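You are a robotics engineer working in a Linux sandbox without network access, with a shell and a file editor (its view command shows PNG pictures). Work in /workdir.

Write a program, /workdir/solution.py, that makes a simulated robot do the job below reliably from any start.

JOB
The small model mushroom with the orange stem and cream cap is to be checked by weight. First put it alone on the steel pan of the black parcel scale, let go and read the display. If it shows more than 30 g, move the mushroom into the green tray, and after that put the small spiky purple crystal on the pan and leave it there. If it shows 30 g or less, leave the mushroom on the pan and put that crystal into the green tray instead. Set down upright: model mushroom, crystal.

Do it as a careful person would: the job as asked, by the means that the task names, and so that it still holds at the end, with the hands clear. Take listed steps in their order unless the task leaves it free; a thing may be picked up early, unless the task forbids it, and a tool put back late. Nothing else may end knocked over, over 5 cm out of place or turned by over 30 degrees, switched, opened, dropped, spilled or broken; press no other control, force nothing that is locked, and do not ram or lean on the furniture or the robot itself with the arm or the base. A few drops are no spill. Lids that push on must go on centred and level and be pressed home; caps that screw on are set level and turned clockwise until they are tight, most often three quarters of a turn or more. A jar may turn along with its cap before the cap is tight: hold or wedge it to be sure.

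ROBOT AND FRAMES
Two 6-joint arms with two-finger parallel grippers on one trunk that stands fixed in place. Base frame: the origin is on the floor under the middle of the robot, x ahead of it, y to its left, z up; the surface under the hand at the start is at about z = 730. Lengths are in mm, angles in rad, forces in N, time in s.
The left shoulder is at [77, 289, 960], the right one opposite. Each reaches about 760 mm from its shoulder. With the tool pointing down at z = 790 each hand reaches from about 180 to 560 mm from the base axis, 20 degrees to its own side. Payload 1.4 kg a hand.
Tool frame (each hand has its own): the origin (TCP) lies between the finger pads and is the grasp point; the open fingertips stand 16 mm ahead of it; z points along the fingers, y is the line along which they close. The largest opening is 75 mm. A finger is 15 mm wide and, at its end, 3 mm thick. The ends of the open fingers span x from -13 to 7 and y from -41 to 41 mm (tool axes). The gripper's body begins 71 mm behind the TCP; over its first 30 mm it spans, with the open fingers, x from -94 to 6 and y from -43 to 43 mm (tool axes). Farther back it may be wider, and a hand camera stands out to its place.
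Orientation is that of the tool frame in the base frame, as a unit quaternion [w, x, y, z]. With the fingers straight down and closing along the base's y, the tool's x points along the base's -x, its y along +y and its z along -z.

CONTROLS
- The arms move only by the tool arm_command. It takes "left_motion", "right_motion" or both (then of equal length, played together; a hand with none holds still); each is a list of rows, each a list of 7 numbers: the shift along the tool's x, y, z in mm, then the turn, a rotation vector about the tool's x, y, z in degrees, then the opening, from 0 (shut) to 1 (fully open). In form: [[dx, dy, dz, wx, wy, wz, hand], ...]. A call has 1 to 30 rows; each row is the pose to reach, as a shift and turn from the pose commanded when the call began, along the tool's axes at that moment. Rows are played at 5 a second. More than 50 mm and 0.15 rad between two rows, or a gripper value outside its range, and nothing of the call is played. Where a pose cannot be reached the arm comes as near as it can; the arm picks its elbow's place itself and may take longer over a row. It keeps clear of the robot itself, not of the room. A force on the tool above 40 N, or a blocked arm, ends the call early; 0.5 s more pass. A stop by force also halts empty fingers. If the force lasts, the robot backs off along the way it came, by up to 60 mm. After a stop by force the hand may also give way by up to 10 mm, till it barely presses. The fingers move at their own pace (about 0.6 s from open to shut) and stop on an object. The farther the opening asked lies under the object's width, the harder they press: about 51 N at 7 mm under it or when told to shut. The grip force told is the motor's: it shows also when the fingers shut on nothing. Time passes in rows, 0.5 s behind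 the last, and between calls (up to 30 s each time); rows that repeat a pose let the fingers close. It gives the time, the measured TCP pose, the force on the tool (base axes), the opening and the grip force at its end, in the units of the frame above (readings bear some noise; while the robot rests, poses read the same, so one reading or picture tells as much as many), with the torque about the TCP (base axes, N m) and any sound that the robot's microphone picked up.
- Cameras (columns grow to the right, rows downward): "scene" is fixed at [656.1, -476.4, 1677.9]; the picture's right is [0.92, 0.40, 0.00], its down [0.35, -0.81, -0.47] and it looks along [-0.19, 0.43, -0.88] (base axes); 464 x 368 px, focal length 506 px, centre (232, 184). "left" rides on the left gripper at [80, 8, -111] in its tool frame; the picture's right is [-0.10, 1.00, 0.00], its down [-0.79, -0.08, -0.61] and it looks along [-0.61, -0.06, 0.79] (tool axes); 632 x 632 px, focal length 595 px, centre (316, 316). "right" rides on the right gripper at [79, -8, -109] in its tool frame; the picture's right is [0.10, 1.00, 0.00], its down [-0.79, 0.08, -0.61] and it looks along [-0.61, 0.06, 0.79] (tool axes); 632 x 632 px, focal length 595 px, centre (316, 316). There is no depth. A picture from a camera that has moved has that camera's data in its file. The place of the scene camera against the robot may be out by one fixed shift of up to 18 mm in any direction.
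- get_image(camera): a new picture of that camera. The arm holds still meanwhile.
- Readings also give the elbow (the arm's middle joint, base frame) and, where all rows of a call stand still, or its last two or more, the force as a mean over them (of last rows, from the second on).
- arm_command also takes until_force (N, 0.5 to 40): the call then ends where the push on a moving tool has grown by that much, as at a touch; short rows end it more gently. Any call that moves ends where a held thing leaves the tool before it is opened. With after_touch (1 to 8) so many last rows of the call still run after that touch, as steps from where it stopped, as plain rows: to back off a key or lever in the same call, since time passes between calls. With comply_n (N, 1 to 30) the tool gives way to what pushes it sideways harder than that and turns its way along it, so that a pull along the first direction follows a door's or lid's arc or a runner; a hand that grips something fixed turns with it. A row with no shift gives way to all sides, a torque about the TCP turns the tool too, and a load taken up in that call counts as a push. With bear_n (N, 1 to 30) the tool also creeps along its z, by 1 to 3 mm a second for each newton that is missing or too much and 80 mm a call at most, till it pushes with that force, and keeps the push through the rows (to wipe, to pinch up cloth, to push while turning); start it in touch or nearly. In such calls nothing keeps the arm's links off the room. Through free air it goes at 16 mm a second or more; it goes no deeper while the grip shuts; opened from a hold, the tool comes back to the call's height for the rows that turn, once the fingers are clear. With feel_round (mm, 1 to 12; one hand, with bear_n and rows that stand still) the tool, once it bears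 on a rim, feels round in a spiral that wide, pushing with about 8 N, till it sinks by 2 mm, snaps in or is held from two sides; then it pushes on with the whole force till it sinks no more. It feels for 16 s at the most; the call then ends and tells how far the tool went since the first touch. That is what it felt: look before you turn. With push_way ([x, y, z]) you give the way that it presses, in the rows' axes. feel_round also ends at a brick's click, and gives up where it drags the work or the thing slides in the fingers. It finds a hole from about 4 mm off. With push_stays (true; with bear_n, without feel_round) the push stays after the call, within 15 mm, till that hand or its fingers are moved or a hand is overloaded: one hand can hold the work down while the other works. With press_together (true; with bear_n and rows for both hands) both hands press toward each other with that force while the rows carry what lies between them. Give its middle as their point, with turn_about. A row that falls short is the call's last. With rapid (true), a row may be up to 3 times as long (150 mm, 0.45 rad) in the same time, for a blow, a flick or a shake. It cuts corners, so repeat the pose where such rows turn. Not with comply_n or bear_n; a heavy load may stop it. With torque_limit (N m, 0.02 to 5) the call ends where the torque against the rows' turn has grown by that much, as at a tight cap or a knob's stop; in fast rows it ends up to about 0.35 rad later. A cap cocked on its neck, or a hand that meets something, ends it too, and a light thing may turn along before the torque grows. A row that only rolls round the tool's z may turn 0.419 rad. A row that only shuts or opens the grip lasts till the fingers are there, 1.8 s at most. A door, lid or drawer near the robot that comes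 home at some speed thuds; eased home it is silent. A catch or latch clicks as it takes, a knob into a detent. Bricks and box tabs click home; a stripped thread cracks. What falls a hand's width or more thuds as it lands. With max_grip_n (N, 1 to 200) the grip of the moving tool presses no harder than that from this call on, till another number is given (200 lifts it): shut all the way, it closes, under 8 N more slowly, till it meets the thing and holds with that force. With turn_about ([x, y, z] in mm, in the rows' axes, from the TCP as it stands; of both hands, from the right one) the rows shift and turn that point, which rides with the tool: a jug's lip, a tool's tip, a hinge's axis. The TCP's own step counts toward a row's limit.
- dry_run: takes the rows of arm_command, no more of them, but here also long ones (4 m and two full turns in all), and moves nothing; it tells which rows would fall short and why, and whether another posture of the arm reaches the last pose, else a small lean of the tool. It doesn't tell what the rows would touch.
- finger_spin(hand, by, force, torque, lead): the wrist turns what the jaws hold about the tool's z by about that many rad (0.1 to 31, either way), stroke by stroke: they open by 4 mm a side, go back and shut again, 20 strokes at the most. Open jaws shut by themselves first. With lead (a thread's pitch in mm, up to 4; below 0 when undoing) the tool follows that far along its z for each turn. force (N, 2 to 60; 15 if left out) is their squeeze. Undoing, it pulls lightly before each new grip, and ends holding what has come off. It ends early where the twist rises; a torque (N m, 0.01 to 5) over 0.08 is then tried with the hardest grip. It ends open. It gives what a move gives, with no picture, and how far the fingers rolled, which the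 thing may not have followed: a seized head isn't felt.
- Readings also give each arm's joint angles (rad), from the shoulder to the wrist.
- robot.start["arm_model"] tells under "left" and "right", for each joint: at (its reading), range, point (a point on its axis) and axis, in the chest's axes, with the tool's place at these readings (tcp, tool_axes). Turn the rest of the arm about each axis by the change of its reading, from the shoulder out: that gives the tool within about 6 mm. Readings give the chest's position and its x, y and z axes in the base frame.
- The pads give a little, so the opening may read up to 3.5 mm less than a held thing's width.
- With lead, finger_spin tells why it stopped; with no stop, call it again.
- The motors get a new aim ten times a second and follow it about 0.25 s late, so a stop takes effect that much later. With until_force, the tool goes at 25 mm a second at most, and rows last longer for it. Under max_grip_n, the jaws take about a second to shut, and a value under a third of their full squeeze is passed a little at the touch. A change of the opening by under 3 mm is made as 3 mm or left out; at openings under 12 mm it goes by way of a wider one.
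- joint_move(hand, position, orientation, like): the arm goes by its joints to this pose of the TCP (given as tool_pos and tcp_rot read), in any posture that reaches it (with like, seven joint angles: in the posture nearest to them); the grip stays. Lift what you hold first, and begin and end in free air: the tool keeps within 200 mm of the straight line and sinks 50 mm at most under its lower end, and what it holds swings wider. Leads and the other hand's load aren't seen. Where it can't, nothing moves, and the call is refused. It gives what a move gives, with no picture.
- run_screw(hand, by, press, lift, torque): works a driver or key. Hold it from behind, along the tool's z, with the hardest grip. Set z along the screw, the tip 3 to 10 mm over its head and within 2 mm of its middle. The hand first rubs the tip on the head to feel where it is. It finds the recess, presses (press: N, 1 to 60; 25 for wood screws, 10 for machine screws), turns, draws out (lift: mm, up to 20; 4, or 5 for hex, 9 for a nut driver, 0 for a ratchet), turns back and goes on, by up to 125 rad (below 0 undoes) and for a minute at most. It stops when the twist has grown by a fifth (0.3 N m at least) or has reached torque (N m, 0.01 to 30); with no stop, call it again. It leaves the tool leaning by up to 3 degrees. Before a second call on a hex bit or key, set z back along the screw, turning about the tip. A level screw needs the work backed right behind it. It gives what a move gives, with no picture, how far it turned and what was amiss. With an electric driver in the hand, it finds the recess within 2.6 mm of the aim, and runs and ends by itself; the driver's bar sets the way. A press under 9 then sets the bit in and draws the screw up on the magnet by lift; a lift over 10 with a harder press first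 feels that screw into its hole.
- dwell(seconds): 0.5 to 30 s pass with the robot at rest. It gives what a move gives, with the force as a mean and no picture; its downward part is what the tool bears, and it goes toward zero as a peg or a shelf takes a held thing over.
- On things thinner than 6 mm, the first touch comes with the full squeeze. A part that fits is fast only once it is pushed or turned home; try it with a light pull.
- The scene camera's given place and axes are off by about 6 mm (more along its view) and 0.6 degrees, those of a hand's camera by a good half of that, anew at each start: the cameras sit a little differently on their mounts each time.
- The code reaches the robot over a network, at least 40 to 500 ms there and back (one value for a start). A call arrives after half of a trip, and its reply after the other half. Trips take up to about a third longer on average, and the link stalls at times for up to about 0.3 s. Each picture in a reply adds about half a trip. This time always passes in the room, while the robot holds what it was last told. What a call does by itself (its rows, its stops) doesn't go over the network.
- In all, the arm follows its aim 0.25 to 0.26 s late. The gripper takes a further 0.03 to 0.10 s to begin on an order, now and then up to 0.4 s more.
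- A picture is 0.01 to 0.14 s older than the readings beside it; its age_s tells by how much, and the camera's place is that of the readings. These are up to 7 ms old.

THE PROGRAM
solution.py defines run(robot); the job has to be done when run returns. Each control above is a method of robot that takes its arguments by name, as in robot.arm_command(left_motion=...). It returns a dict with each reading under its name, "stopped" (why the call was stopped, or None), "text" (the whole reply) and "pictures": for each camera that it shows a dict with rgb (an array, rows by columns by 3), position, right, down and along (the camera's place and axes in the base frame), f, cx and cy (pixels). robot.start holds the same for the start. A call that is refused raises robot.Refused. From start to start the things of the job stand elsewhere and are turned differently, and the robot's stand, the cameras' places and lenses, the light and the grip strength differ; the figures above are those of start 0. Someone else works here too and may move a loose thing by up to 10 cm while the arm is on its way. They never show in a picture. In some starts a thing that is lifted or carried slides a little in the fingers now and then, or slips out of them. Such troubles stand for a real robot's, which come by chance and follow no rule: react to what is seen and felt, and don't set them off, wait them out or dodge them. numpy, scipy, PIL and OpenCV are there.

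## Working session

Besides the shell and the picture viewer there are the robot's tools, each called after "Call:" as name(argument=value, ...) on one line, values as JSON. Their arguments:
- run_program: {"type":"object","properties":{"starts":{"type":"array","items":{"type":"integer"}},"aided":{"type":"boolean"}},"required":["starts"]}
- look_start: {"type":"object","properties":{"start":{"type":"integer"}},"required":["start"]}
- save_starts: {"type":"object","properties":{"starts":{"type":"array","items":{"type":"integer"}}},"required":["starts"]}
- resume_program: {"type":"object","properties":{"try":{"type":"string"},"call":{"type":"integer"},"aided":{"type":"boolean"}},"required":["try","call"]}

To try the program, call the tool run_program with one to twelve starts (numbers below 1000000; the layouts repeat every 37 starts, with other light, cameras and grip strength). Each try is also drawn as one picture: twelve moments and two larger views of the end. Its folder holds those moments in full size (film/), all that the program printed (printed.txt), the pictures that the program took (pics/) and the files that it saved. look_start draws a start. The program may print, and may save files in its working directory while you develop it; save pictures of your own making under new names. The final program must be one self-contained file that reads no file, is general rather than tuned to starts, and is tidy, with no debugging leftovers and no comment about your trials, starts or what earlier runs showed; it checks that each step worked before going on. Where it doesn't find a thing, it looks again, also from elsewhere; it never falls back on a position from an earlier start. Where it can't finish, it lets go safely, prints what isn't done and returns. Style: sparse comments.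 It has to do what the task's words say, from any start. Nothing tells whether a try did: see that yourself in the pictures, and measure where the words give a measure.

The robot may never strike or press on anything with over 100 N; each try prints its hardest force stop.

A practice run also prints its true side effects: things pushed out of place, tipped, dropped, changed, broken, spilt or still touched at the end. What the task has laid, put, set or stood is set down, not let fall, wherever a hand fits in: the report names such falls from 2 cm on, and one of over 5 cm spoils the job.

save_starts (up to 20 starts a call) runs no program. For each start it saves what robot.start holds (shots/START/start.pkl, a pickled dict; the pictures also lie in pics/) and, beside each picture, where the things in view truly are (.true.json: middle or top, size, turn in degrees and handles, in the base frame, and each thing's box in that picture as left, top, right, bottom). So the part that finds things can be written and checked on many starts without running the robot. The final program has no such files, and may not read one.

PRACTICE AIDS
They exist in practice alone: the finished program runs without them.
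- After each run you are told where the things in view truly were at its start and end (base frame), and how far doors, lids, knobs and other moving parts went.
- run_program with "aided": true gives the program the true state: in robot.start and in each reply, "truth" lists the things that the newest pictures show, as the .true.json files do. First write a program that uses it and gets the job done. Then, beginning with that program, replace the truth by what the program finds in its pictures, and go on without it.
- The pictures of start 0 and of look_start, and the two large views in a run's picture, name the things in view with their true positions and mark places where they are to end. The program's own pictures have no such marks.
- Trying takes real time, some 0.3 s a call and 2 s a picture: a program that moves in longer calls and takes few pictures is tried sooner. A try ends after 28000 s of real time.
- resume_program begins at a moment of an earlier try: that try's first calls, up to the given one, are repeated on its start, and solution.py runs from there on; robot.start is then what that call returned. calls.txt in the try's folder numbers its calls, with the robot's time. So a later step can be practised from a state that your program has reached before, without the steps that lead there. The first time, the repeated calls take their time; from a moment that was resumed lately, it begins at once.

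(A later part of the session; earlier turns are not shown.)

View /workdir/view/a.png

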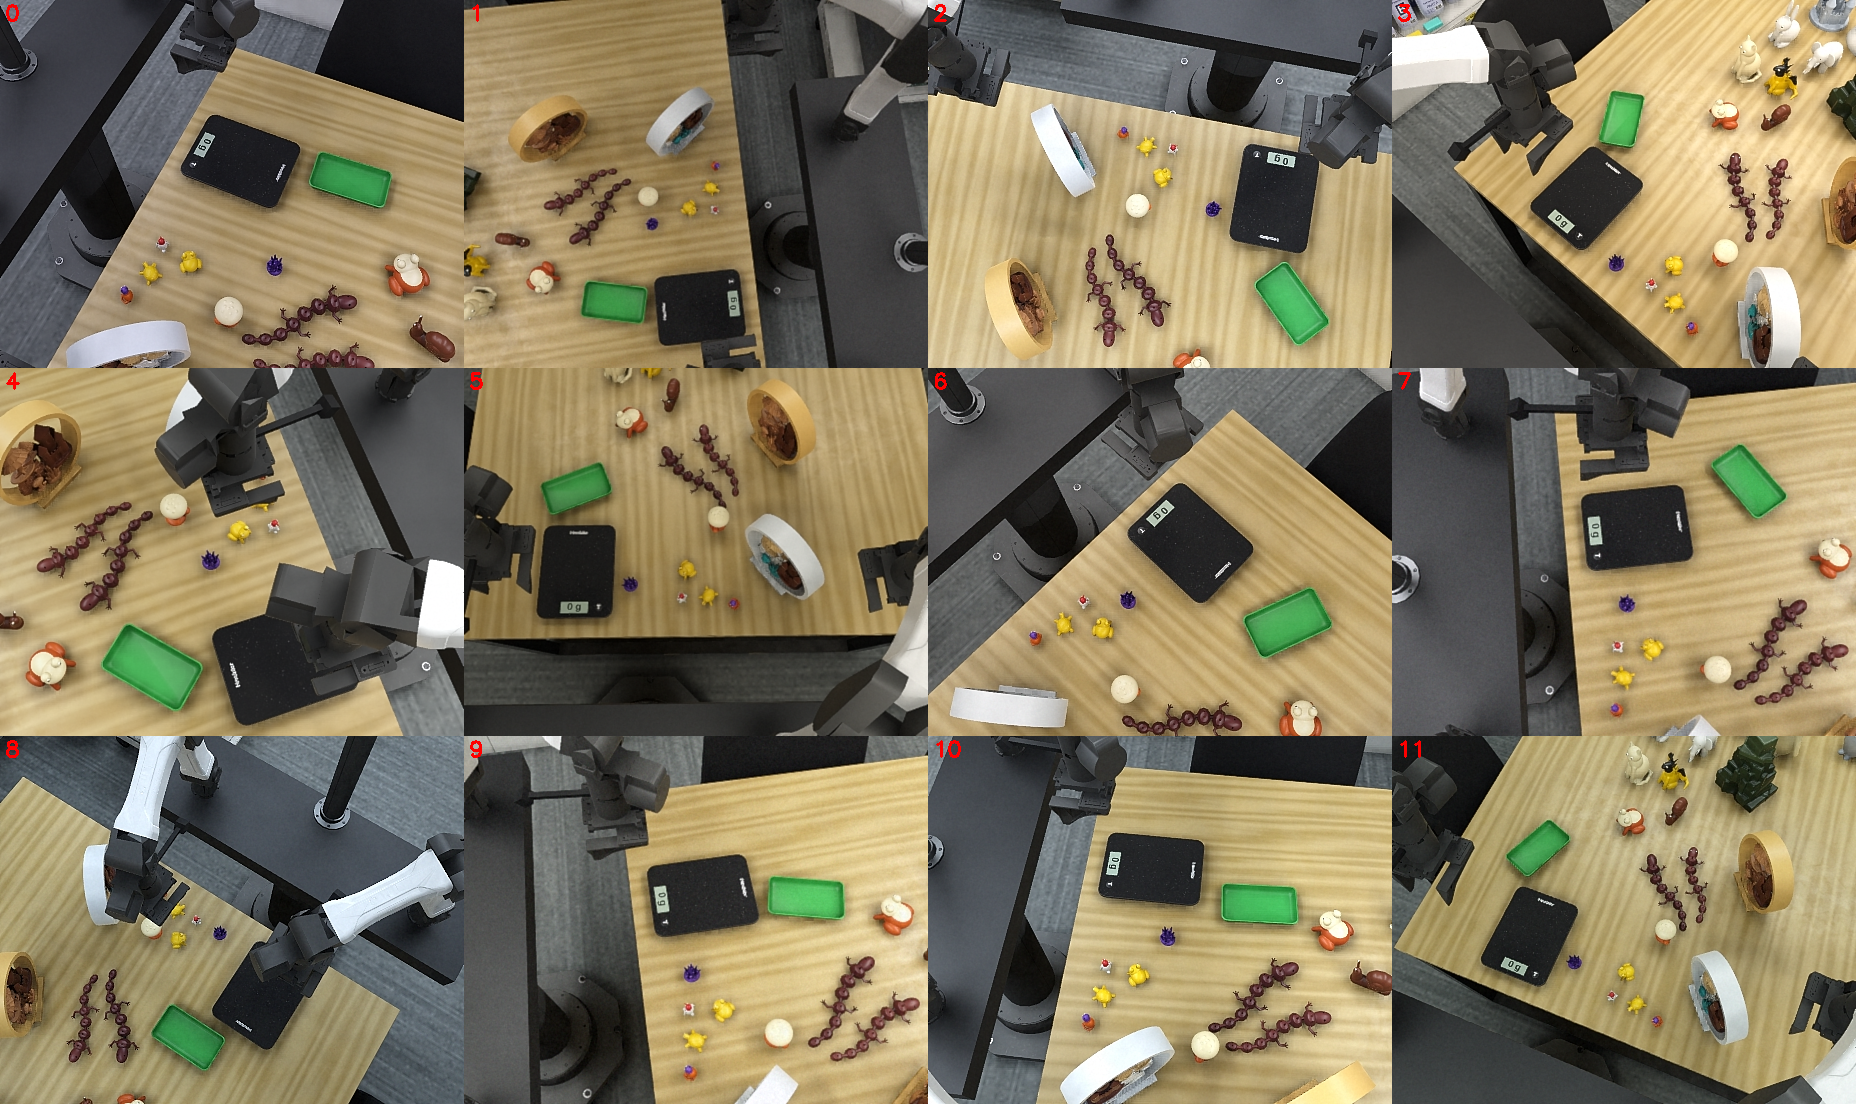

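View /workdir/view/b.png

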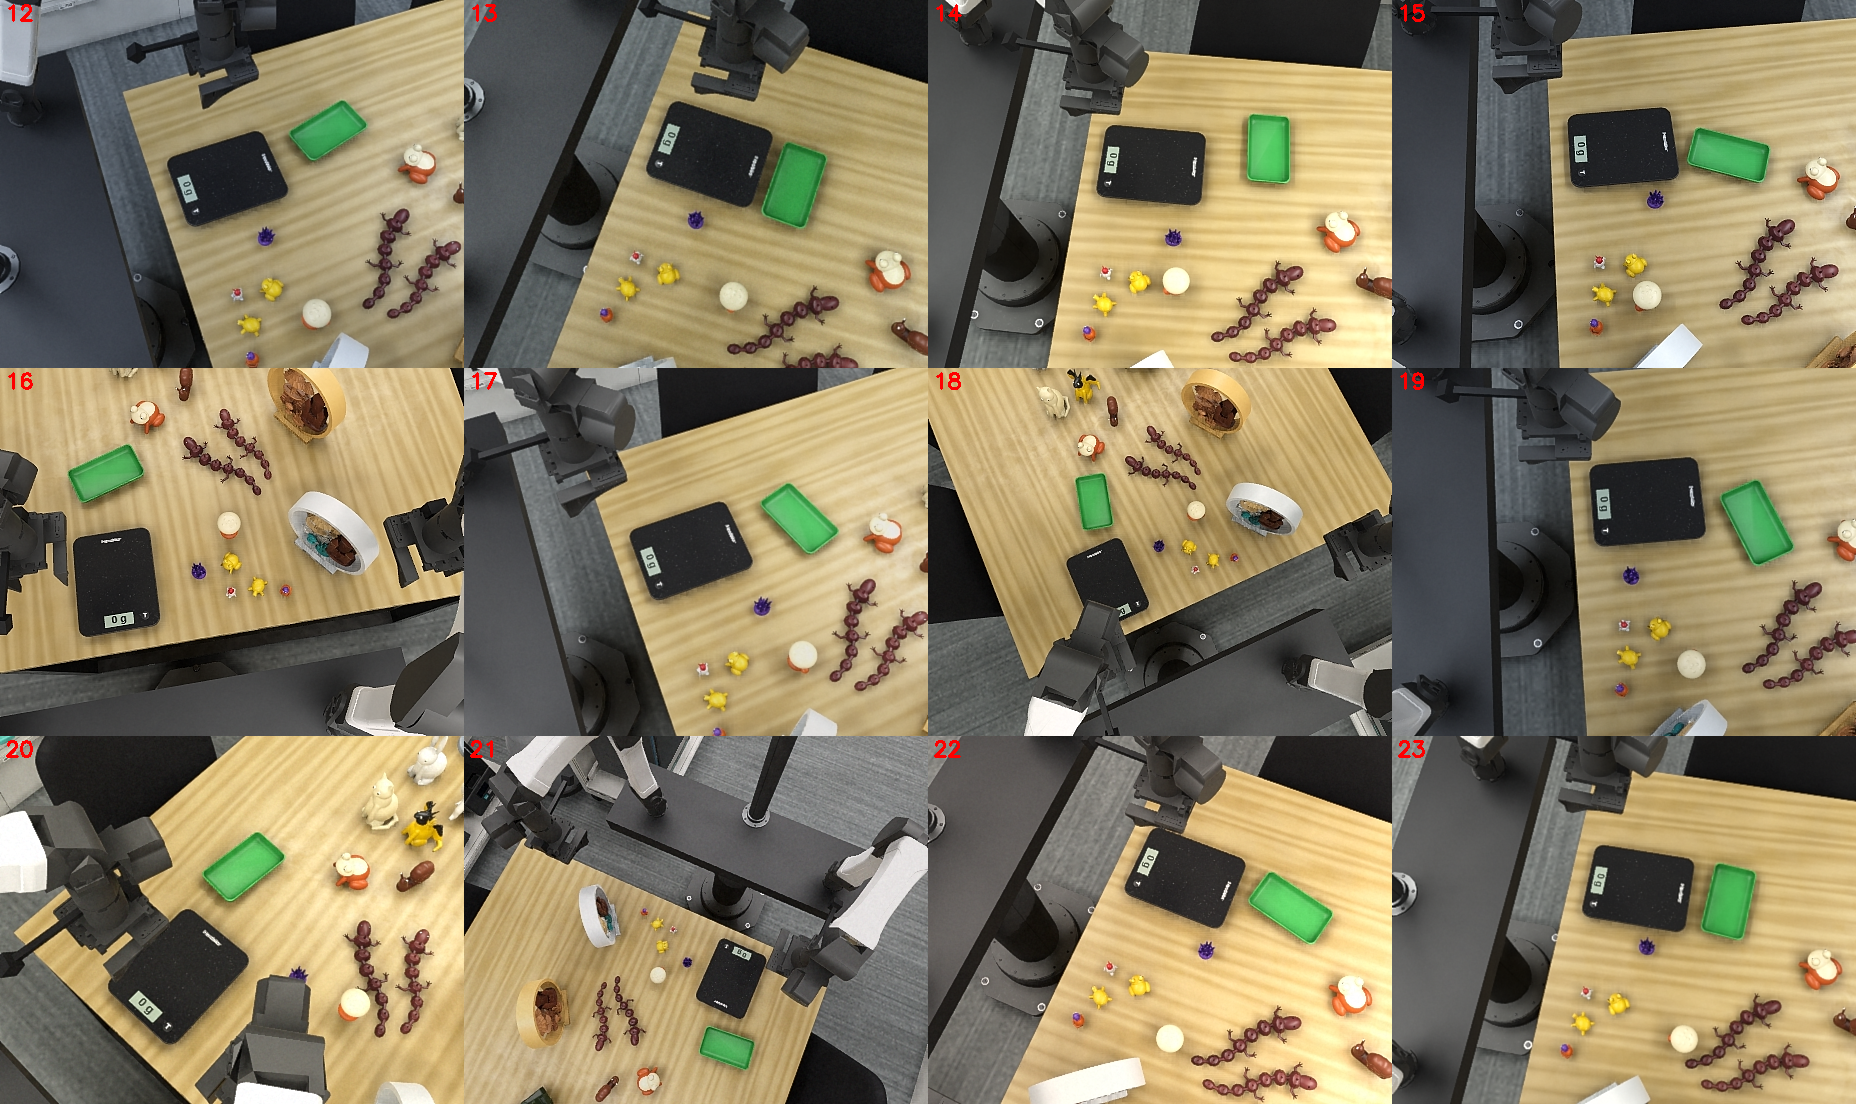

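View /workdir/view/c.png

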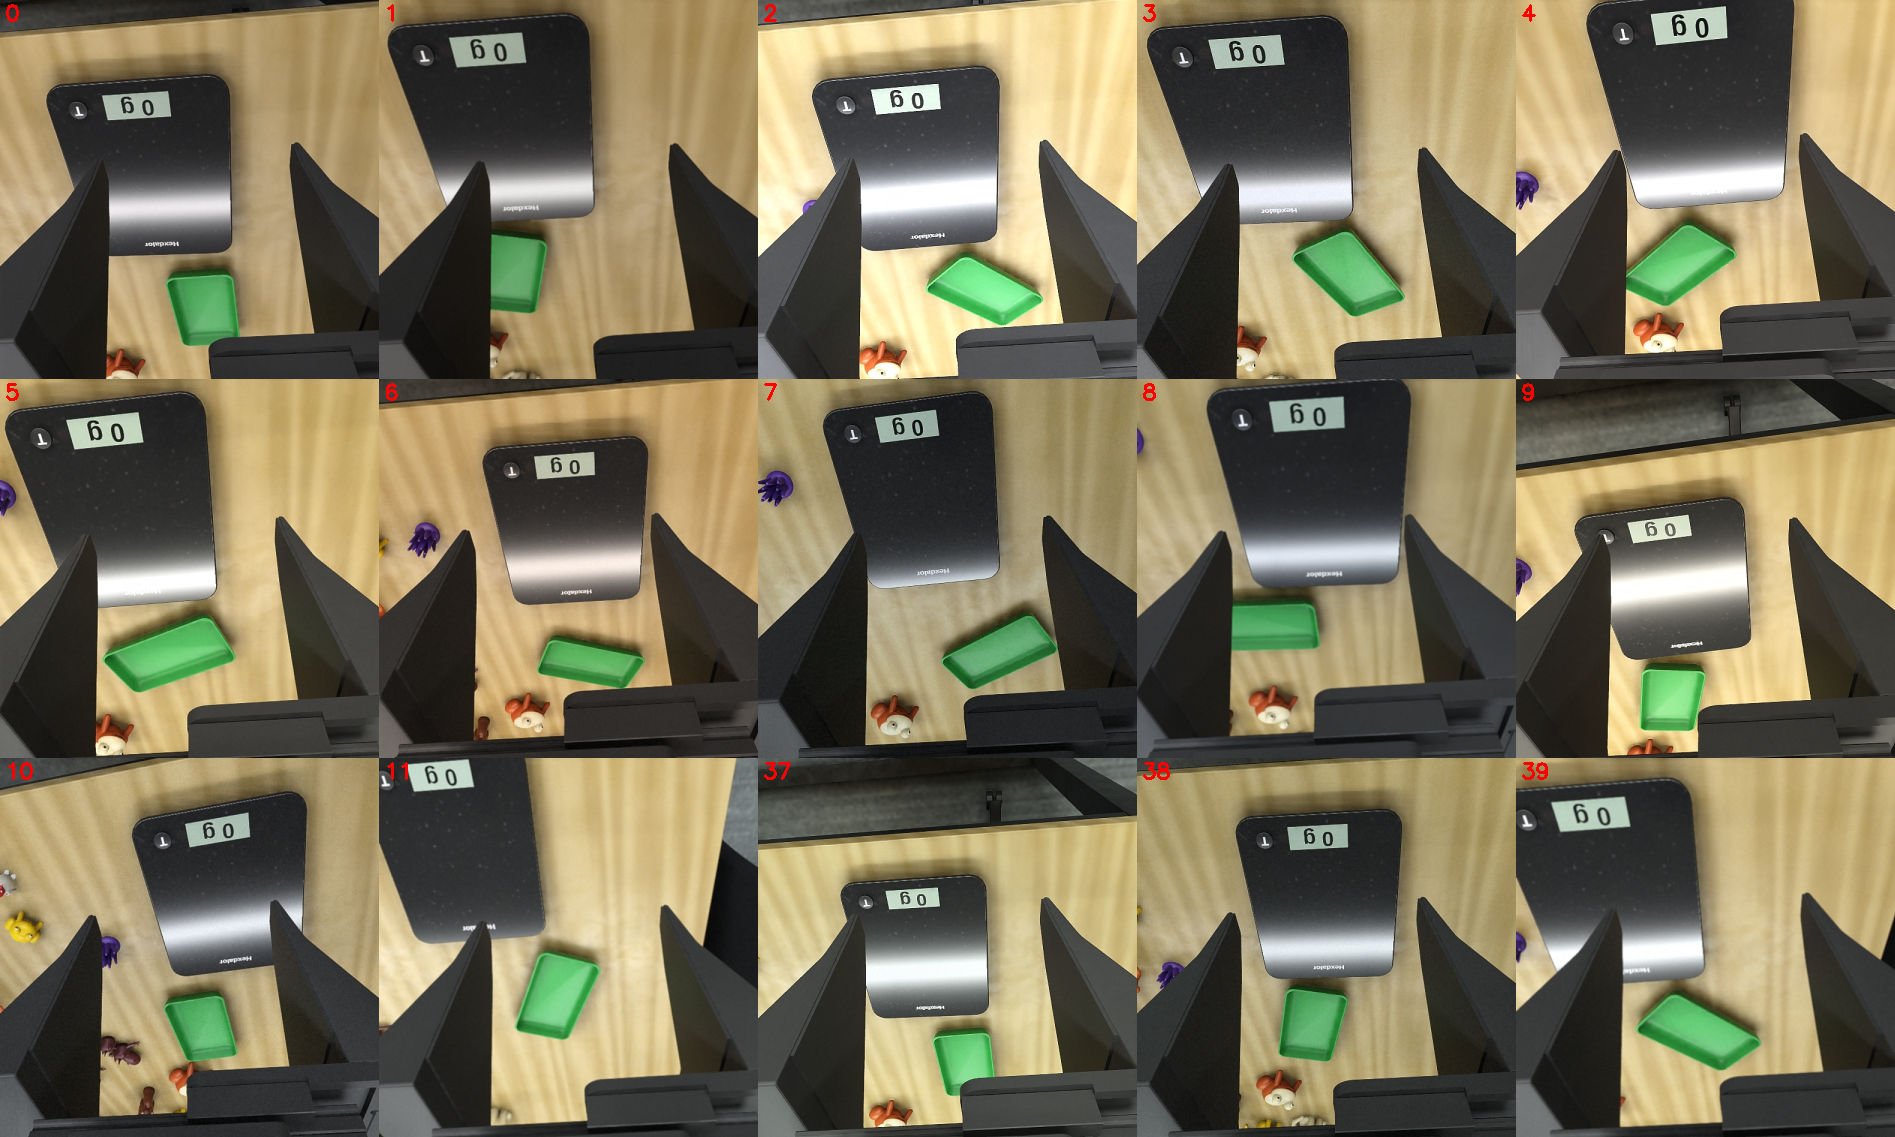

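```bash
cd /workdir; cat > dev/base0.py <<'E'
import numpy as np, pickle
from scipy.spatial.transform import Rotation as Rot

def quat_mat(q): return Rot.from_quat([q[1],q[2],q[3],q[0]]).as_matrix()
def tool_rot(az,tilt):
    return Rot.from_euler('z',az,degrees=True).as_matrix()@Rot.from_euler('y',-tilt,degrees=True).as_matrix()@np.diag([-1.,1,-1])
class B:
    def __init__(s,robot):
        s.r=robot; s.last=robot.start; s.log=[robot.start]
    def call(s,name,**k):
        r=getattr(s.r,name)(**k); s.log.append(r)
        if 'left_tool_pos' in r: s.last=r
        return r
    def pose(s,h): return np.array(s.last[h+'_tool_pos']),quat_mat(s.last[h+'_tcp_rot'])
    def rows(s,h,p,R,g,step=30,ang=0.12):
        p0,R0=s.pose(h)
        d=R0.T@(np.array(p,float)-p0); w=Rot.from_matrix(R0.T@R).as_rotvec()
        n=int(max(1,np.ceil(np.linalg.norm(d)/step),np.ceil(np.linalg.norm(w)/ang)))
        return [[*map(float,d*(i+1)/n),*map(float,np.degrees(w)*(i+1)/n),g] for i in range(n)]
    def move(s,h,p,R,g=1,step=30,**k):
        r=s.call('arm_command',**{h+'_motion':s.rows(h,p,R,g,step)},**k)
        p1,R1=s.pose(h)
        print(h,'t',r['time_s'],'err',np.round(p1-p,1),np.round(np.degrees(Rot.from_matrix(R1@R.T).as_rotvec()),1),r['stopped'],r[h+'_wrist_force'],r[h+'_grip_width'],list(r['pictures']))
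        return r
E
cat dev/base0.py > solution.py; cat >> solution.py <<'E'
def run(robot):
    b=B(robot)
    T={t['name']:t for t in robot.start['truth']['things']} if isinstance(robot.start['truth'],dict) else {t['name']:t for t in robot.start['truth']}
    m=np.array(T['model mushroom']['centre']); c=np.array(T['model crystal']['centre'])
    print(robot.dry_run(left_motion=b.rows('left',[700,50,790],tool_rot(-20,30),1,step=100,ang=1))['text'])
    az=-48
    R=tool_rot(az,30)
    r=b.move('left',c+[0,0,20]-R[:,2]*120,R); print(r['text'])
    r=b.call('get_image',camera='left'); print(r['text'], r.keys())
    b.move('left',c+[0,0,10]-R[:,2]*70,R)
    b.call('get_image',camera='left')
    b.move('left',c+[0,0,5]-R[:,2]*40,R)
    b.call('get_image',camera='left')
    b.move('left',c+[0,0,5]-R[:,2]*0,R)
    b.call('get_image',camera='left')
    b.call('get_image',camera='scene')
    b.move('left',c+[0,0,20]-R[:,2]*120,R)
    b.move('left',[350,200,950],tool_rot(0,0))
    p,R=b.pose('right')
    b.move('right',[p[0],p[1],1030],R)
    R=tool_rot(0,30)
    b.move('right',[450,-160,1030],R)
    b.move('right',m+[0,0,20]-R[:,2]*120,R)
    b.call('get_image',camera='right')
    b.move('right',m+[0,0,20]-R[:,2]*60,R)
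    b.call('get_image',camera='right')
    b.move('right',m+[0,0,10]-R[:,2]*0,R)
    b.call('get_image',camera='right')
    b.call('get_image',camera='scene')
    b.move('left',[480,130,880],tool_rot(-90,40))
    b.call('get_image',camera='left')
    r=b.call('dwell',seconds=0.5); print(r['text'])
    pickle.dump(b.log,open('log.pkl','wb'))
E
```

```text
(no output)
```

Call:
run_program(starts=[6], aided=true)

```text
start 6: the program ran to its end; ended at 28 s after 24 calls; force stops 0; side effects: none; picture: runs/003_start6/film.png
truly, at the start (base frame, mm): model mushroom middle [566.0, -159.0, 761.0], turned 62.0 degrees; parcel scale pan top [468.0, 140.0, 748.0], turned -90.0 degrees; finished parts tray middle [702.0, 152.0, 740.0], turned 68.0 degrees; model crystal middle [446.0, -36.0, 751.0], turned -18.0 degrees; ring diorama middle [450.0, -315.0, 829.0], turned -142.0 degrees; parcel scale tare button middle [364.0, 85.0, 749.0], slid to -0.0 (shut 0.0, open 2.0); parcel scale middle [450.0, 140.0, 739.0], turned -90.0 degrees; model cat middle [370.0, -218.0, 750.0], turned -126.0 degrees; model penguin middle [385.0, -100.0, 747.0], turned -144.0 degrees; model frog middle [450.0, -110.0, 745.0], turned -142.0 degrees; model turtle middle [386.0, -158.0, 738.0], turned -121.0 degrees
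truly, at the end (base frame, mm): model mushroom middle [566.0, -159.0, 761.0], turned 62.0 degrees; parcel scale pan top [468.0, 140.0, 748.0], turned -90.0 degrees; finished parts tray middle [702.0, 152.0, 740.0], turned 68.0 degrees; model crystal middle [446.0, -36.0, 751.0], turned -18.0 degrees; first jointed lizard sixth link middle [610.0, -198.0, 735.0], turned to -14.0 degrees (shut -30.0, open 30.0); first jointed lizard fifth link middle [638.0, -186.0, 736.0], turned to -22.0 degrees (shut -30.0, open 30.0); first jointed lizard fourth link middle [660.0, -167.0, 736.0], turned to -16.0 degrees (shut -30.0, open 30.0); second jointed lizard sixth link middle [645.0, -230.0, 735.0], turned to -14.0 degrees (shut -30.0, open 30.0); first jointed lizard third link middle [674.0, -142.0, 737.0], turned to 8.0 degrees (shut -30.0, open 30.0); model frog middle [450.0, -110.0, 745.0], turned -142.0 degrees; second jointed lizard fifth link middle [672.0, -229.0, 735.0], turned to -22.0 degrees (shut -30.0, open 30.0); first jointed lizard second link middle [687.0, -115.0, 738.0], turned to 18.0 degrees (shut -30.0, open 30.0); second jointed lizard fourth link middle [698.0, -219.0, 736.0], turned to -16.0 degrees (shut -30.0, open 30.0); parcel scale middle [450.0, 140.0, 739.0], turned -90.0 degrees; first jointed lizard first link middle [706.0, -92.0, 738.0], turned to 14.0 degrees (shut -30.0, open 30.0); second jointed lizard third link middle [719.0, -201.0, 737.0], turned to 8.0 degrees (shut -30.0, open 30.0)
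truly, parts that move: parcel scale tare button slides from 0 (shut) to 2 (open) mm: -0 at the start, -0 to -0 on the way, -0 at the end; first jointed lizard sixth link turns from -30 (shut) to 30 (open) degrees: -14 at the start, -14 to -14 on the way, -14 at the end; first jointed lizard fifth link turns from -30 (shut) to 30 (open) degrees: -22 at the start, -22 to -22 on the way, -22 at the end; first jointed lizard second link turns from -30 (shut) to 30 (open) degrees: 18 at the start, 18 to 18 on the way, 18 at the end; first jointed lizard third link turns from -30 (shut) to 30 (open) degrees: 8 at the start, 8 to 8 on the way, 8 at the end; first jointed lizard fourth link turns from -30 (shut) to 30 (open) degrees: -16 at the start, -16 to -16 on the way, -16 at the end; first jointed lizard first link turns from -30 (shut) to 30 (open) degrees: 14 at the start, 14 to 14 on the way, 14 at the end; second jointed lizard sixth link turns from -30 (shut) to 30 (open) degrees: -14 at the start, -14 to -14 on the way, -14 at the end
eft_tool_pos: [408.7, 10.1, 880.5]
left_tcp_rot: [0.241, 0.387, 0.884, -0.105]
left_wrist_force: [4.1, -3.0, 2.0]
left_ft_torque: [0.07, 0.07, 0.02]
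left_grip_width: 74.9
left_grasp_force: 0.0
left_joint angles: [0.679, 0.447, 0.0, 1.723, 0.445, 1.497, -0.126]
left_elbow: [164.0, 216.1, 1198.1]
right_tool_pos: [345.9, -499.8, 949.2]
right_tcp_rot: [0.001, 0.001, 1.0, -0.008]
right_wrist_force: [0.0, 0.9, 0.2]
right_ft_torque: [0.02, 0.0, -0.01]
right_grip_width: 74.9
right_grasp_force: 0.1
right_joint angles: [-0.539, 0.435, 0.0, 1.414, 1.281, 1.583, -0.538]
right_elbow: [173.0, -367.1, 1198.9]
left joints allow a turn about the tool's z of: [1.92, -2.269]
chest position: [0.1, 0.0, 960.1]
chest axes: [[1.0, 0.0, 0.0], [0.0, 1.0, 0.0], [0.0, 0.0, 1.0]]
taken dict_keys(['stopped', 'text', 'taken', 'truth', 'pictures'])
left t 4.5 err [-4.3 -0.  -4.3] [ 0.5  0.4 -0.6] None [-0.5, 1.8, 0.6] 74.9 []
left t 6.0 err [-1.  -0.7  0.5] [ 0.2  0.2 -0.4] None [-2.2, 3.0, 2.3] 74.9 []
left t 7.5 err [1.1 0.5 0.5] [ 0.  -0.1 -0. ] None [-4.8, 4.5, 1.8] 74.9 []
left t 9.9 err [ 2.6 -3.8 -5.6] [-0.2 -0.3  0.4] None [3.9, -4.1, -0.4] 74.9 []
left t 12.4 err [-4.3  2.7 -2.4] [ 0.   1.1 -0.6] None [0.6, 0.3, -2.1] 74.9 []
right t 13.8 err [ -1.6   0.9 -17.6] [-0.2 -0.5  0. ] None [-3.5, 2.2, -1.6] 74.9 []
right t 16.9 err [-4.1 -1.9 -1.7] [0.3 0.8 0.2] None [-6.7, -3.5, -4.4] 74.9 []
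right t 18.8 err [7.8 2.5 7.9] [ 0.  -1.3 -0.1] None [0.1, 0.1, 1.6] 74.9 []
right t 20.5 err [-4.8 -2.9 -4.6] [-0.4  0.8 -0.1] None [-7.3, -2.6, 0.4] 74.9 []
right t 22.2 err [0.7 0.4 1.3] [ 0.   0.1 -0.1] None [-9.1, -2.2, 1.8] 74.9 []
left t 26.6 err [2.7 1.  9.2] [ 0.1 -1.3  0.6] None [-10.0, 0.7, -1.5] 74.9 []
time_s: 28.2
left_tool_pos: [482.9, 131.1, 889.2]
left_tcp_rot: [0.251, 0.664, 0.665, -0.233]
left_wrist_force: [-5.6, -0.1, -0.2]
left_mean force: [-5.12, -0.18, -0.57]
left_ft_torque: [0.07, 0.0, 0.06]
left_grip_width: 74.9
left_grasp_force: 0.1
left_joint angles: [0.225, 0.599, 0.0, 1.456, 0.874, 0.901, -1.269]
left_elbow: [224.9, 261.9, 1177.9]
right_tool_pos: [566.6, -158.5, 772.4]
right_tcp_rot: [0.258, 0.0, 0.966, 0.002]
right_wrist_force: [-5.7, -1.6, 1.3]
right_mean force: [-5.09, -1.23, 1.1]
right_ft_torque: [-0.03, 0.04, -0.01]
right_grip_width: 74.9
right_grasp_force: 0.0
right_joint angles: [0.297, 0.897, 0.0, 1.417, 0.325, 1.716, 0.262]
right_elbow: [275.9, -234.1, 1125.0]
chest position: [0.1, 0.0, 960.1]
chest axes: [[1.0, 0.0, 0.0], [0.0, 1.0, 0.0], [0.0, 0.0, 1.0]]
```

```bash
cd /workdir; ls runs/003_start6 runs/003_start6/pics runs/003_start6/film; head -8 runs/003_start6/printed.txt; head -8 runs/003_start6/calls.txt | cut -c1-300; cat > dev/m.py <<'E'
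import sys,numpy as np,cv2,os
out=sys.argv[1]; cols=int(sys.argv[2]); w=int(sys.argv[3]); ims=[]
for f in sys.argv[4:]:
    im=cv2.imread(f); s=w/im.shape[1]
    im=cv2.resize(im,None,fx=s,fy=s,interpolation=cv2.INTER_AREA if s<1 else cv2.INTER_CUBIC)
    cv2.putText(im,os.path.basename(f)[:-4],(5,20),0,0.6,(0,0,255),2); ims.append(im)
H=max(i.shape[0] for i in ims)
ims=[np.pad(i,((0,H-i.shape[0]),(0,w-i.shape[1]),(0,0))) for i in ims]
while len(ims)%cols: ims.append(ims[0]*0)
cv2.imwrite(out,np.vstack([np.hstack(ims[i:i+cols]) for i in range(0,len(ims),cols)]))
E
python3 dev/m.py view/a.png 3 632 $(ls runs/003_start6/pics/*.png | grep -v 000_ | grep -v 005_)
```

```text
runs/003_start6:
calls.txt
film
film.png
log.pkl
pics
printed.txt
solution.py

runs/003_start6/film:
00_0s.png
01_6s.png
02_6s.png
03_8s.png
04_14s.png
05_14s.png
06_19s.png
07_19s.png
08_23s.png
09_28s.png
10_28s.png
11_28s.png

runs/003_start6/pics:
000_left.json
000_left.png
000_right.json
000_right.png
000_scene.json
000_scene.png
003_left.json
003_left.png
005_left.json
005_left.png
008_left.json
008_left.png
010_left.json
010_left.png
011_scene.json
011_scene.png
019_right.json
019_right.png
021_right.json
021_right.png
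023_right.json
023_right.png
024_scene.json
024_scene.png
026_left.json
026_left.png
left hand would fall short: row 4, 5 (row 4: the arm can't take that pose from this posture; short by 44.0 mm and 0.052 rad; no clear posture reaches the last pose from here)
left t 2.8 err [2.8 1.5 5.6] [-0.3 -0.4  0.7] None [4.1, -3.0, 2.0] 74.9 []
time_s: 2.8
left_tool_pos: [408.7, 10.1, 880.5]
left_tcp_rot: [0.241, 0.387, 0.884, -0.105]
left_wrist_force: [4.1, -3.0, 2.0]
left_ft_torque: [0.07, 0.07, 0.02]
left_grip_width: 74.9
1 0.1 s dry_run
2 2.8 s arm_command
3 3.0 s get_image
4 4.5 s arm_command
5 4.7 s get_image
6 6.0 s arm_command
7 6.2 s get_image
8 7.5 s arm_command
```

View /workdir/view/a.png

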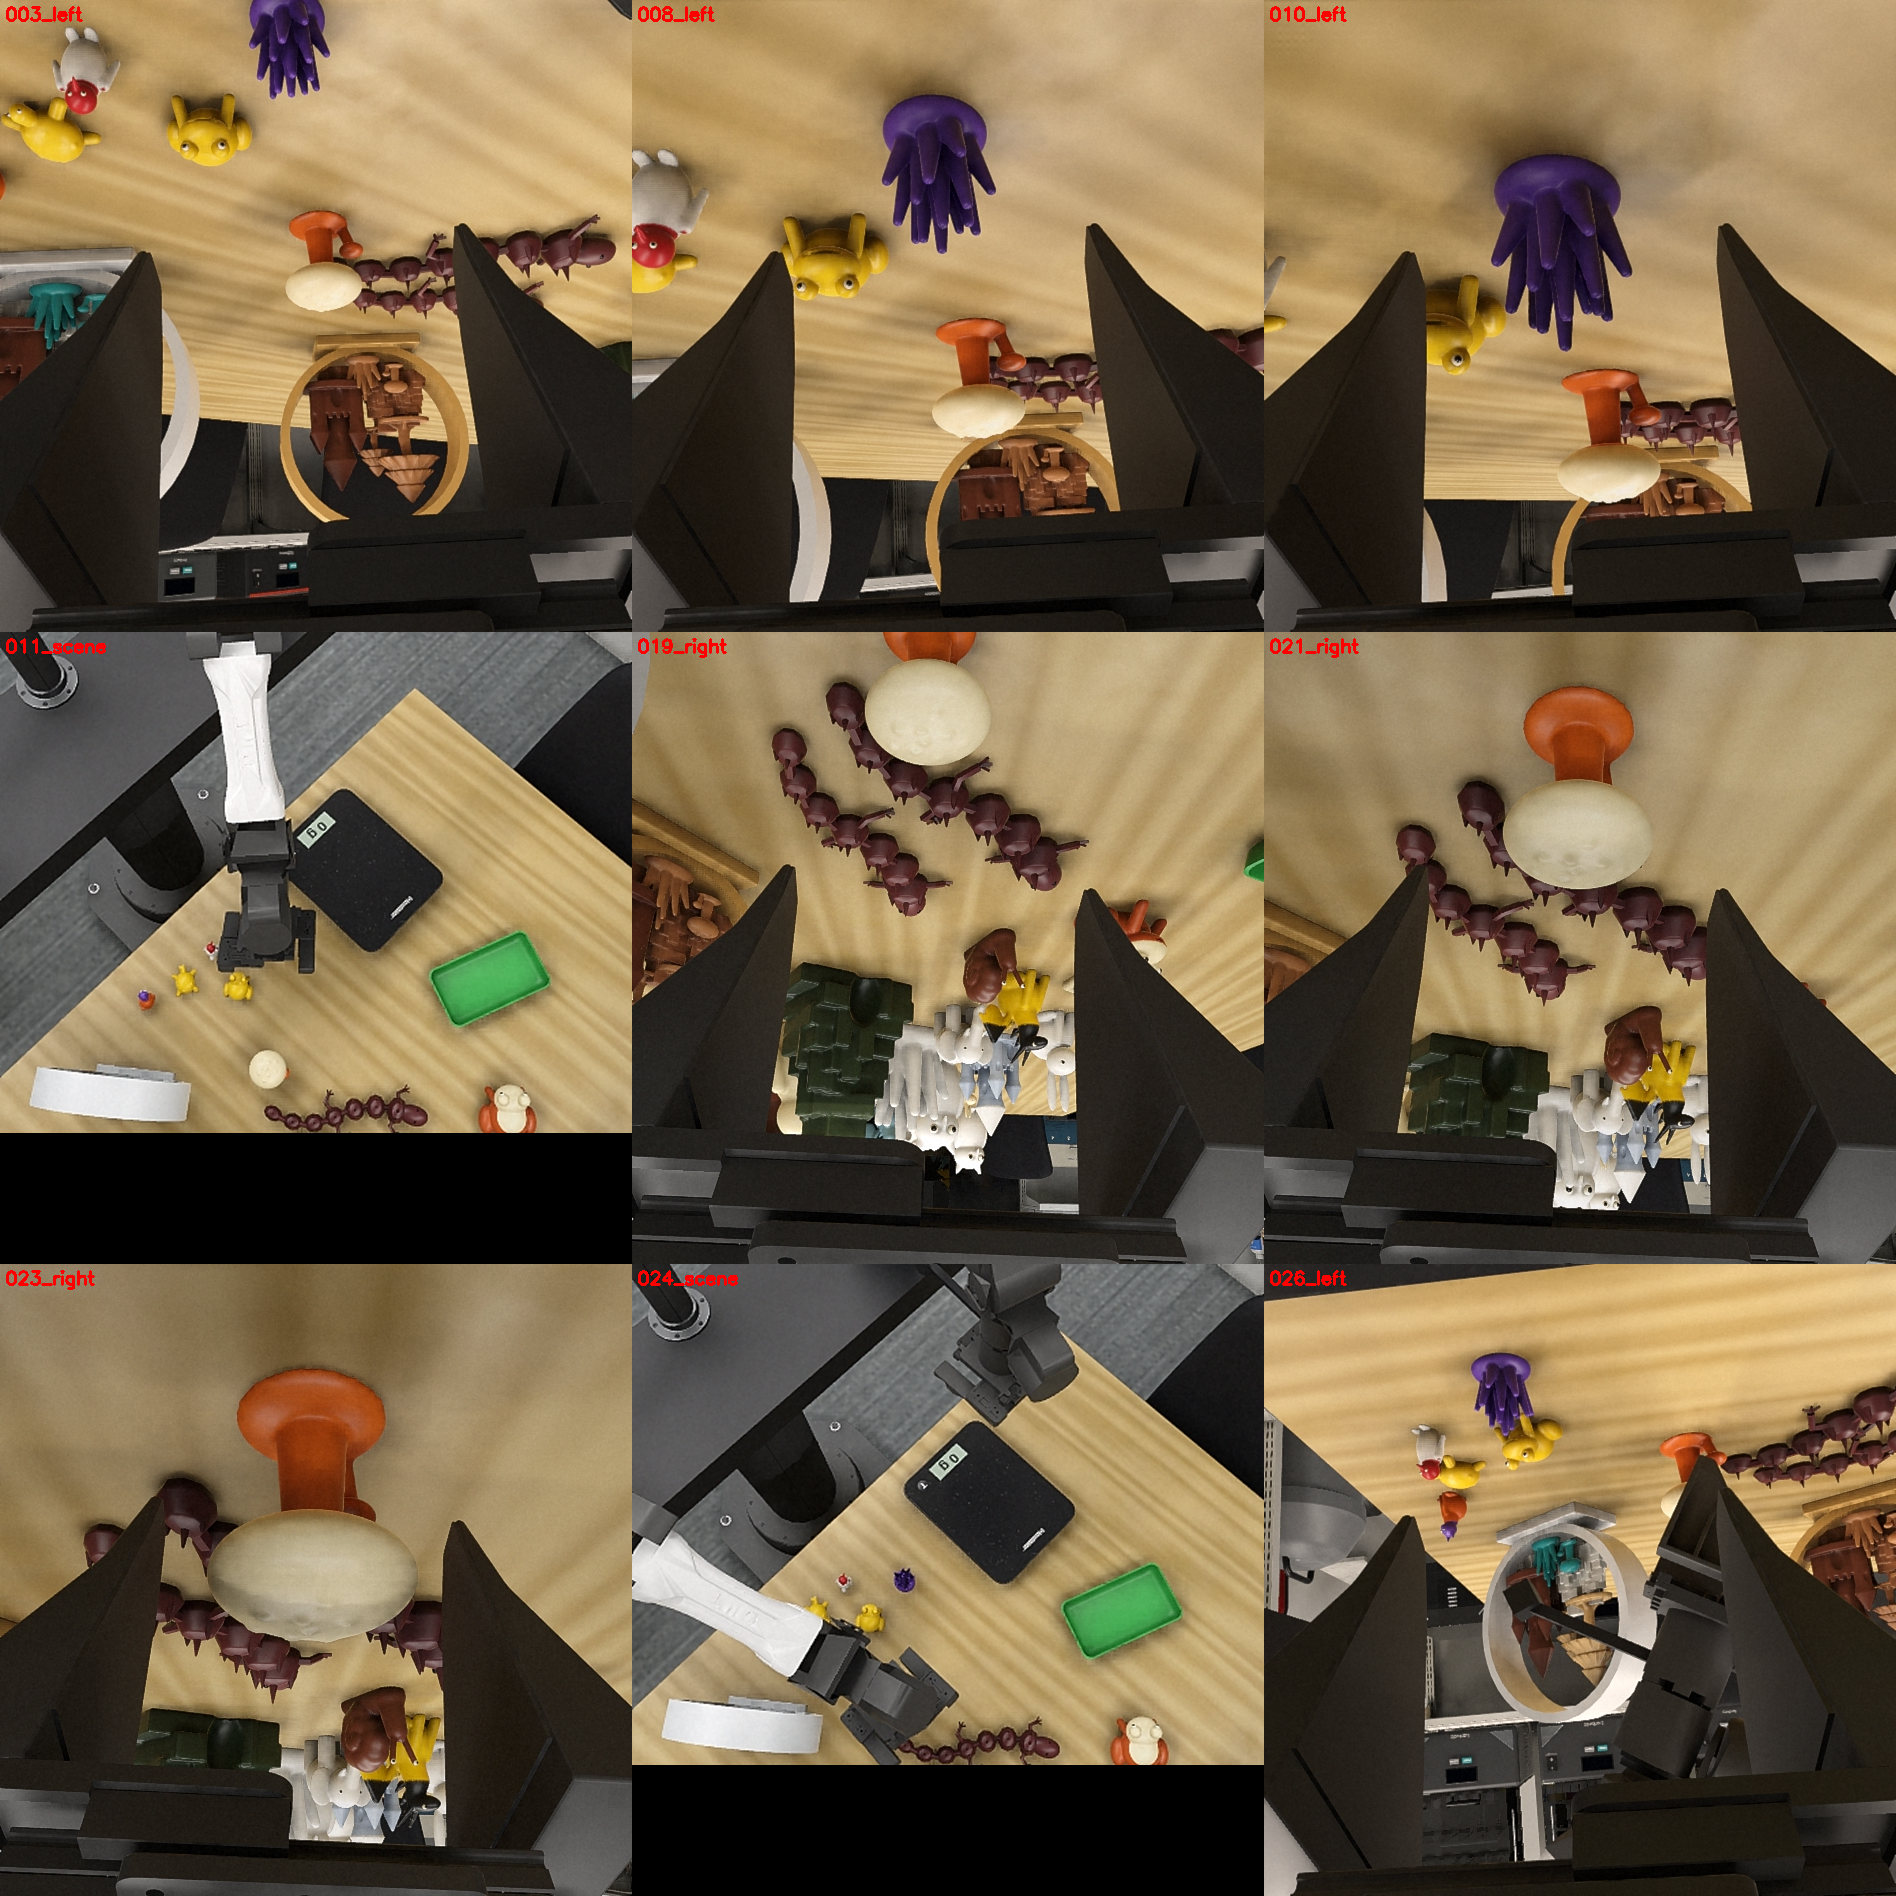

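View /workdir/runs/003_start6/film.png

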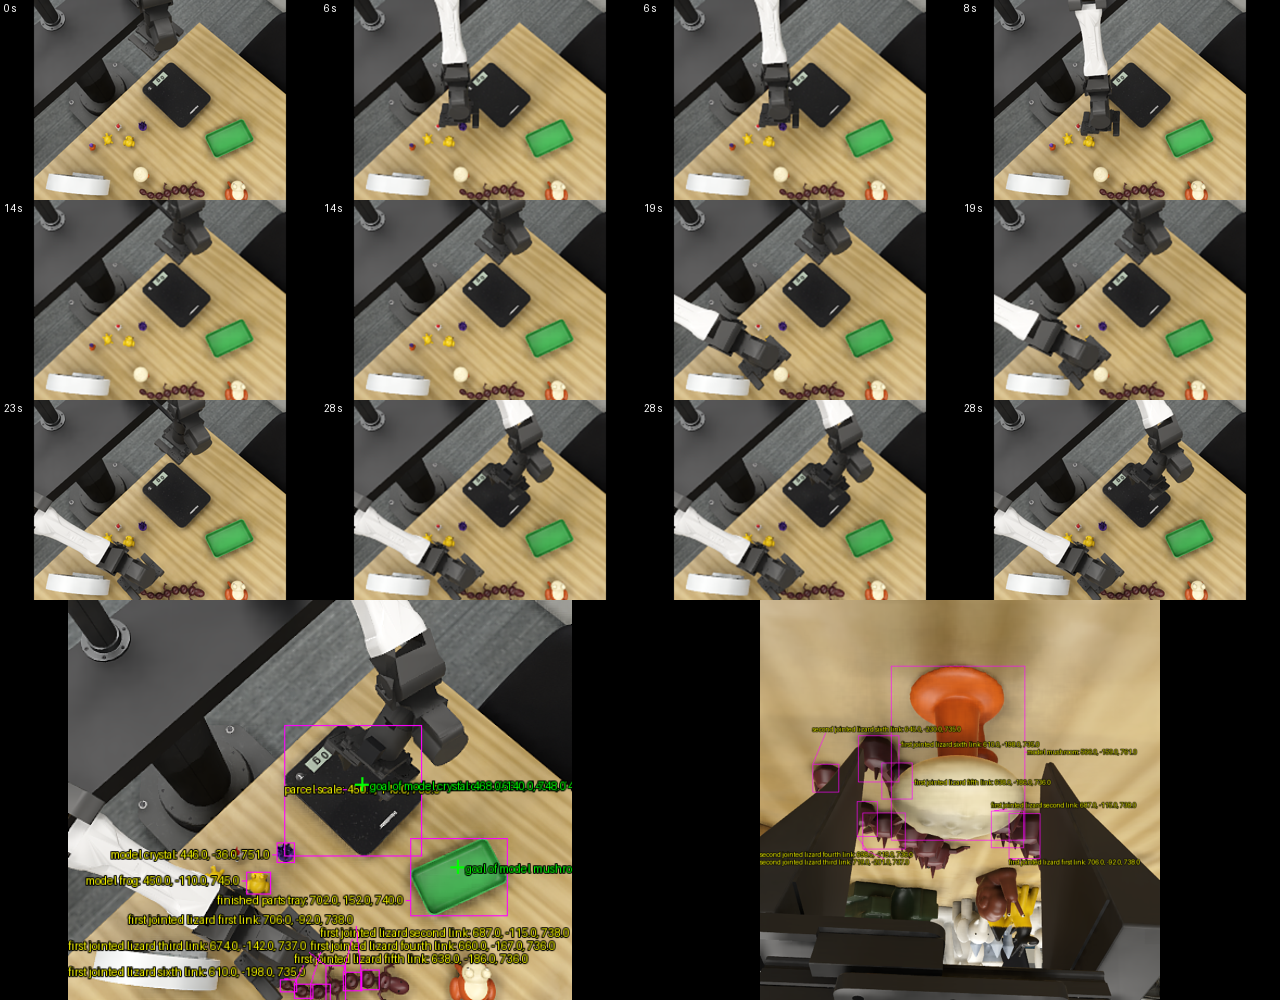

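Call:
run_program(starts=[6], aided=true)

```text
start 6: the program ran to its end; ended at 102 s after 95 calls; force stops 0; side effects: ring scene was pushed out of place; ring scene is still touched; picture: runs/004_start6/film.png
truly, at the start (base frame, mm): model mushroom middle [566.0, -159.0, 761.0], turned 62.0 degrees; parcel scale pan top [468.0, 140.0, 748.0], turned -90.0 degrees; finished parts tray middle [702.0, 152.0, 740.0], turned 68.0 degrees; model crystal middle [446.0, -36.0, 751.0], turned -18.0 degrees; ring diorama middle [450.0, -315.0, 829.0], turned -142.0 degrees; parcel scale tare button middle [364.0, 85.0, 749.0], slid to -0.0 (shut 0.0, open 2.0); parcel scale middle [450.0, 140.0, 739.0], turned -90.0 degrees; model cat middle [370.0, -218.0, 750.0], turned -126.0 degrees; model penguin middle [385.0, -100.0, 747.0], turned -144.0 degrees; model frog middle [450.0, -110.0, 745.0], turned -142.0 degrees; model turtle middle [386.0, -158.0, 738.0], turned -121.0 degrees
truly, at the end (base frame, mm): model mushroom middle [465.0, 114.0, 779.0], turned 108.0 degrees; parcel scale pan top [468.0, 140.0, 748.0], turned -90.0 degrees; finished parts tray middle [702.0, 152.0, 740.0], turned 68.0 degrees; model crystal middle [470.0, -71.0, 751.0], turned -57.0 degrees; model frog middle [450.0, -110.0, 745.0], turned -142.0 degrees; model penguin middle [385.0, -100.0, 747.0], turned -144.0 degrees; model turtle middle [386.0, -158.0, 738.0], turned -121.0 degrees; parcel scale tare button middle [364.0, 85.0, 749.0], slid to -0.0 (shut 0.0, open 2.0); ring diorama middle [531.0, -332.0, 829.0], turned -124.0 degrees; first jointed lizard sixth link middle [610.0, -198.0, 735.0], turned to -14.0 degrees (shut -30.0,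 open 30.0); parcel scale middle [450.0, 140.0, 739.0], turned -90.0 degrees; first jointed lizard fifth link middle [638.0, -186.0, 736.0], turned to -22.0 degrees (shut -30.0, open 30.0); second jointed lizard sixth link middle [645.0, -230.0, 735.0], turned to -14.0 degrees (shut -30.0, open 30.0); model cat middle [370.0, -218.0, 750.0], turned -126.0 degrees; first jointed lizard fourth link middle [660.0, -167.0, 736.0], turned to -16.0 degrees (shut -30.0, open 30.0); second jointed lizard fifth link middle [672.0, -229.0, 735.0], turned to -22.0 degrees (shut -30.0, open 30.0)
truly, parts that move: parcel scale tare button slides from 0 (shut) to 2 (open) mm: -0 at the start, -0 to -0 on the way, -0 at the end; first jointed lizard sixth link turns from -30 (shut) to 30 (open) degrees: -14 at the start, -14 to -14 on the way, -14 at the end; first jointed lizard fifth link turns from -30 (shut) to 30 (open) degrees: -22 at the start, -22 to -22 on the way, -22 at the end; first jointed lizard fourth link turns from -30 (shut) to 30 (open) degrees: -16 at the start, -16 to -16 on the way, -16 at the end; first jointed lizard third link turns from -30 (shut) to 30 (open) degrees: 8 at the start, 8 to 8 on the way, 8 at the end; first jointed lizard second link turns from -30 (shut) to 30 (open) degrees: 18 at the start, 18 to 18 on the way, 18 at the end; first jointed lizard first link turns from -30 (shut) to 30 (open) degrees: 14 at the start, 14 to 14 on the way, 14 at the end; second jointed lizard sixth link turns from -30 (shut) to 30 (open) degrees: -14 at the start, -14 to -14 on the way, -14 at the end
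 None [-1.6, 1.5, 1.3] 29.3 []
    [([461.0, 113.0, 779.0], 107.0, 0), ([447.0, -40.0, 762.0], -18.0, 1)]
grip 74.9 0.1 [450.0, -40.4, 762.0] None
    [([461.0, 113.0, 779.0], 107.0, 0), ([448.0, -44.0, 751.0], -21.0, 0)]
left t 65.6 err [ -4.    2.5 -13. ] [0.7 0.6 0.3] None [1.1, 1.1, -1.4] 74.9 []
left t 67.3 err [ 4.2 -1.4  3.3] [-0.4 -0.4 -0.3] None [3.7, -3.8, -0.3] 74.9 []
left t 68.9 err [-1.6  3.5  7.9] [-0.2 -0.1 -0.1] None [-3.4, 4.2, 0.6] 74.9 []
    [([461.0, 113.0, 779.0], 107.0, 0), ([448.0, -44.0, 751.0], -21.0, 0)]
left t 70.4 err [ 0.2 -2.5  1.3] [0.1 0.1 0.3] None [-4.6, 4.3, 1.4] 74.9 []
left t 71.3 err [ 3.  -3.4  1.4] [-0.3 -0.8 -0.1] None [0.0, -0.4, 1.7] 74.9 []
    [([461.0, 113.0, 779.0], 107.0, 0), ([448.0, -44.0, 751.0], -21.0, 0)]
grip 29.3 23.1 [449.0, -39.4, 752.3] None
    [([461.0, 113.0, 779.0], 107.0, 0), ([448.0, -42.0, 751.0], -20.0, 0)]
left t 77.4 err [ -4.6   4.3 -15.2] [ 1.2  1.  -0.1] None [0.3, 0.4, -3.4] 29.3 []
    [([461.0, 113.0, 779.0], 107.0, 0), ([440.0, -34.0, 774.0], -20.0, 2)]
left t 79.7 err [ 3.4 -3.  14.8] [-0.8 -0.6 -0.1] None [1.3, -0.6, 1.3] 29.3 []
    [([461.0, 113.0, 779.0], 107.0, 0), ([449.0, -43.0, 762.0], -20.0, 0)]
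grip 74.9 0.1 [451.1, -40.7, 763.7] None
    [([461.0, 113.0, 779.0], 107.0, 0), ([455.0, -46.0, 751.0], -16.0, 0)]
left t 83.2 err [ -4.6   4.2 -16.2] [ 1.2  1.4 -0.1] None [-0.6, 1.7, -2.7] 74.9 []
left t 85.8 err [-1.  -0.7  0. ] [-0.2 -0.2  0.3] None [1.4, -2.5, -3.0] 74.9 []
left t 87.3 err [-0.9 -0.5 12.4] [-0.3 -0.9  0.1] None [-6.3, 3.9, 2.1] 74.9 []
    [([461.0, 113.0, 779.0], 107.0, 0), ([455.0, -46.0, 751.0], -16.0, 0)]
left t 88.8 err [ 7.6 -1.5  6.7] [-0.5 -0.8  0. ] None [-5.9, 5.3, 2.9] 74.9 []
left t 89.7 err [ 1.9 -2.2  1. ] [-0.3 -0.3 -0.3] None [-3.7, 4.9, 2.5] 74.9 []
    [([465.0, 114.0, 779.0], 108.0, 0), ([455.0, -46.0, 751.0], -16.0, 0)]
grip 30.8 22.8 [446.9, -37.4, 749.5] None
    [([465.0, 114.0, 779.0], 108.0, 0), ([450.0, -47.0, 751.0], -16.0, 0)]
left t 95.8 err [ -7.1   5.3 -17.9] [ 1.1  1.7 -0.2] None [3.0, -1.8, -3.7] 30.8 []
    [([465.0, 114.0, 779.0], 108.0, 0), ([441.0, -41.0, 773.0], -16.0, 2)]
left t 98.0 err [ 4.9 -4.  16.5] [-0.9 -0.9 -0. ] None [-1.7, 0.9, 1.9] 30.8 []
    [([465.0, 114.0, 779.0], 108.0, 0), ([454.0, -50.0, 766.0], -16.0, 1)]
grip 74.9 0.1 [452.0, -40.8, 764.7] None
    [([465.0, 114.0, 779.0], 108.0, 0), ([470.0, -71.0, 751.0], -57.0, 0)]
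left t 101.6 err [ -3.    1.3 -14.2] [0.6 1.1 0.1] None [-0.4, 0.2, -2.7] 74.9 []
```

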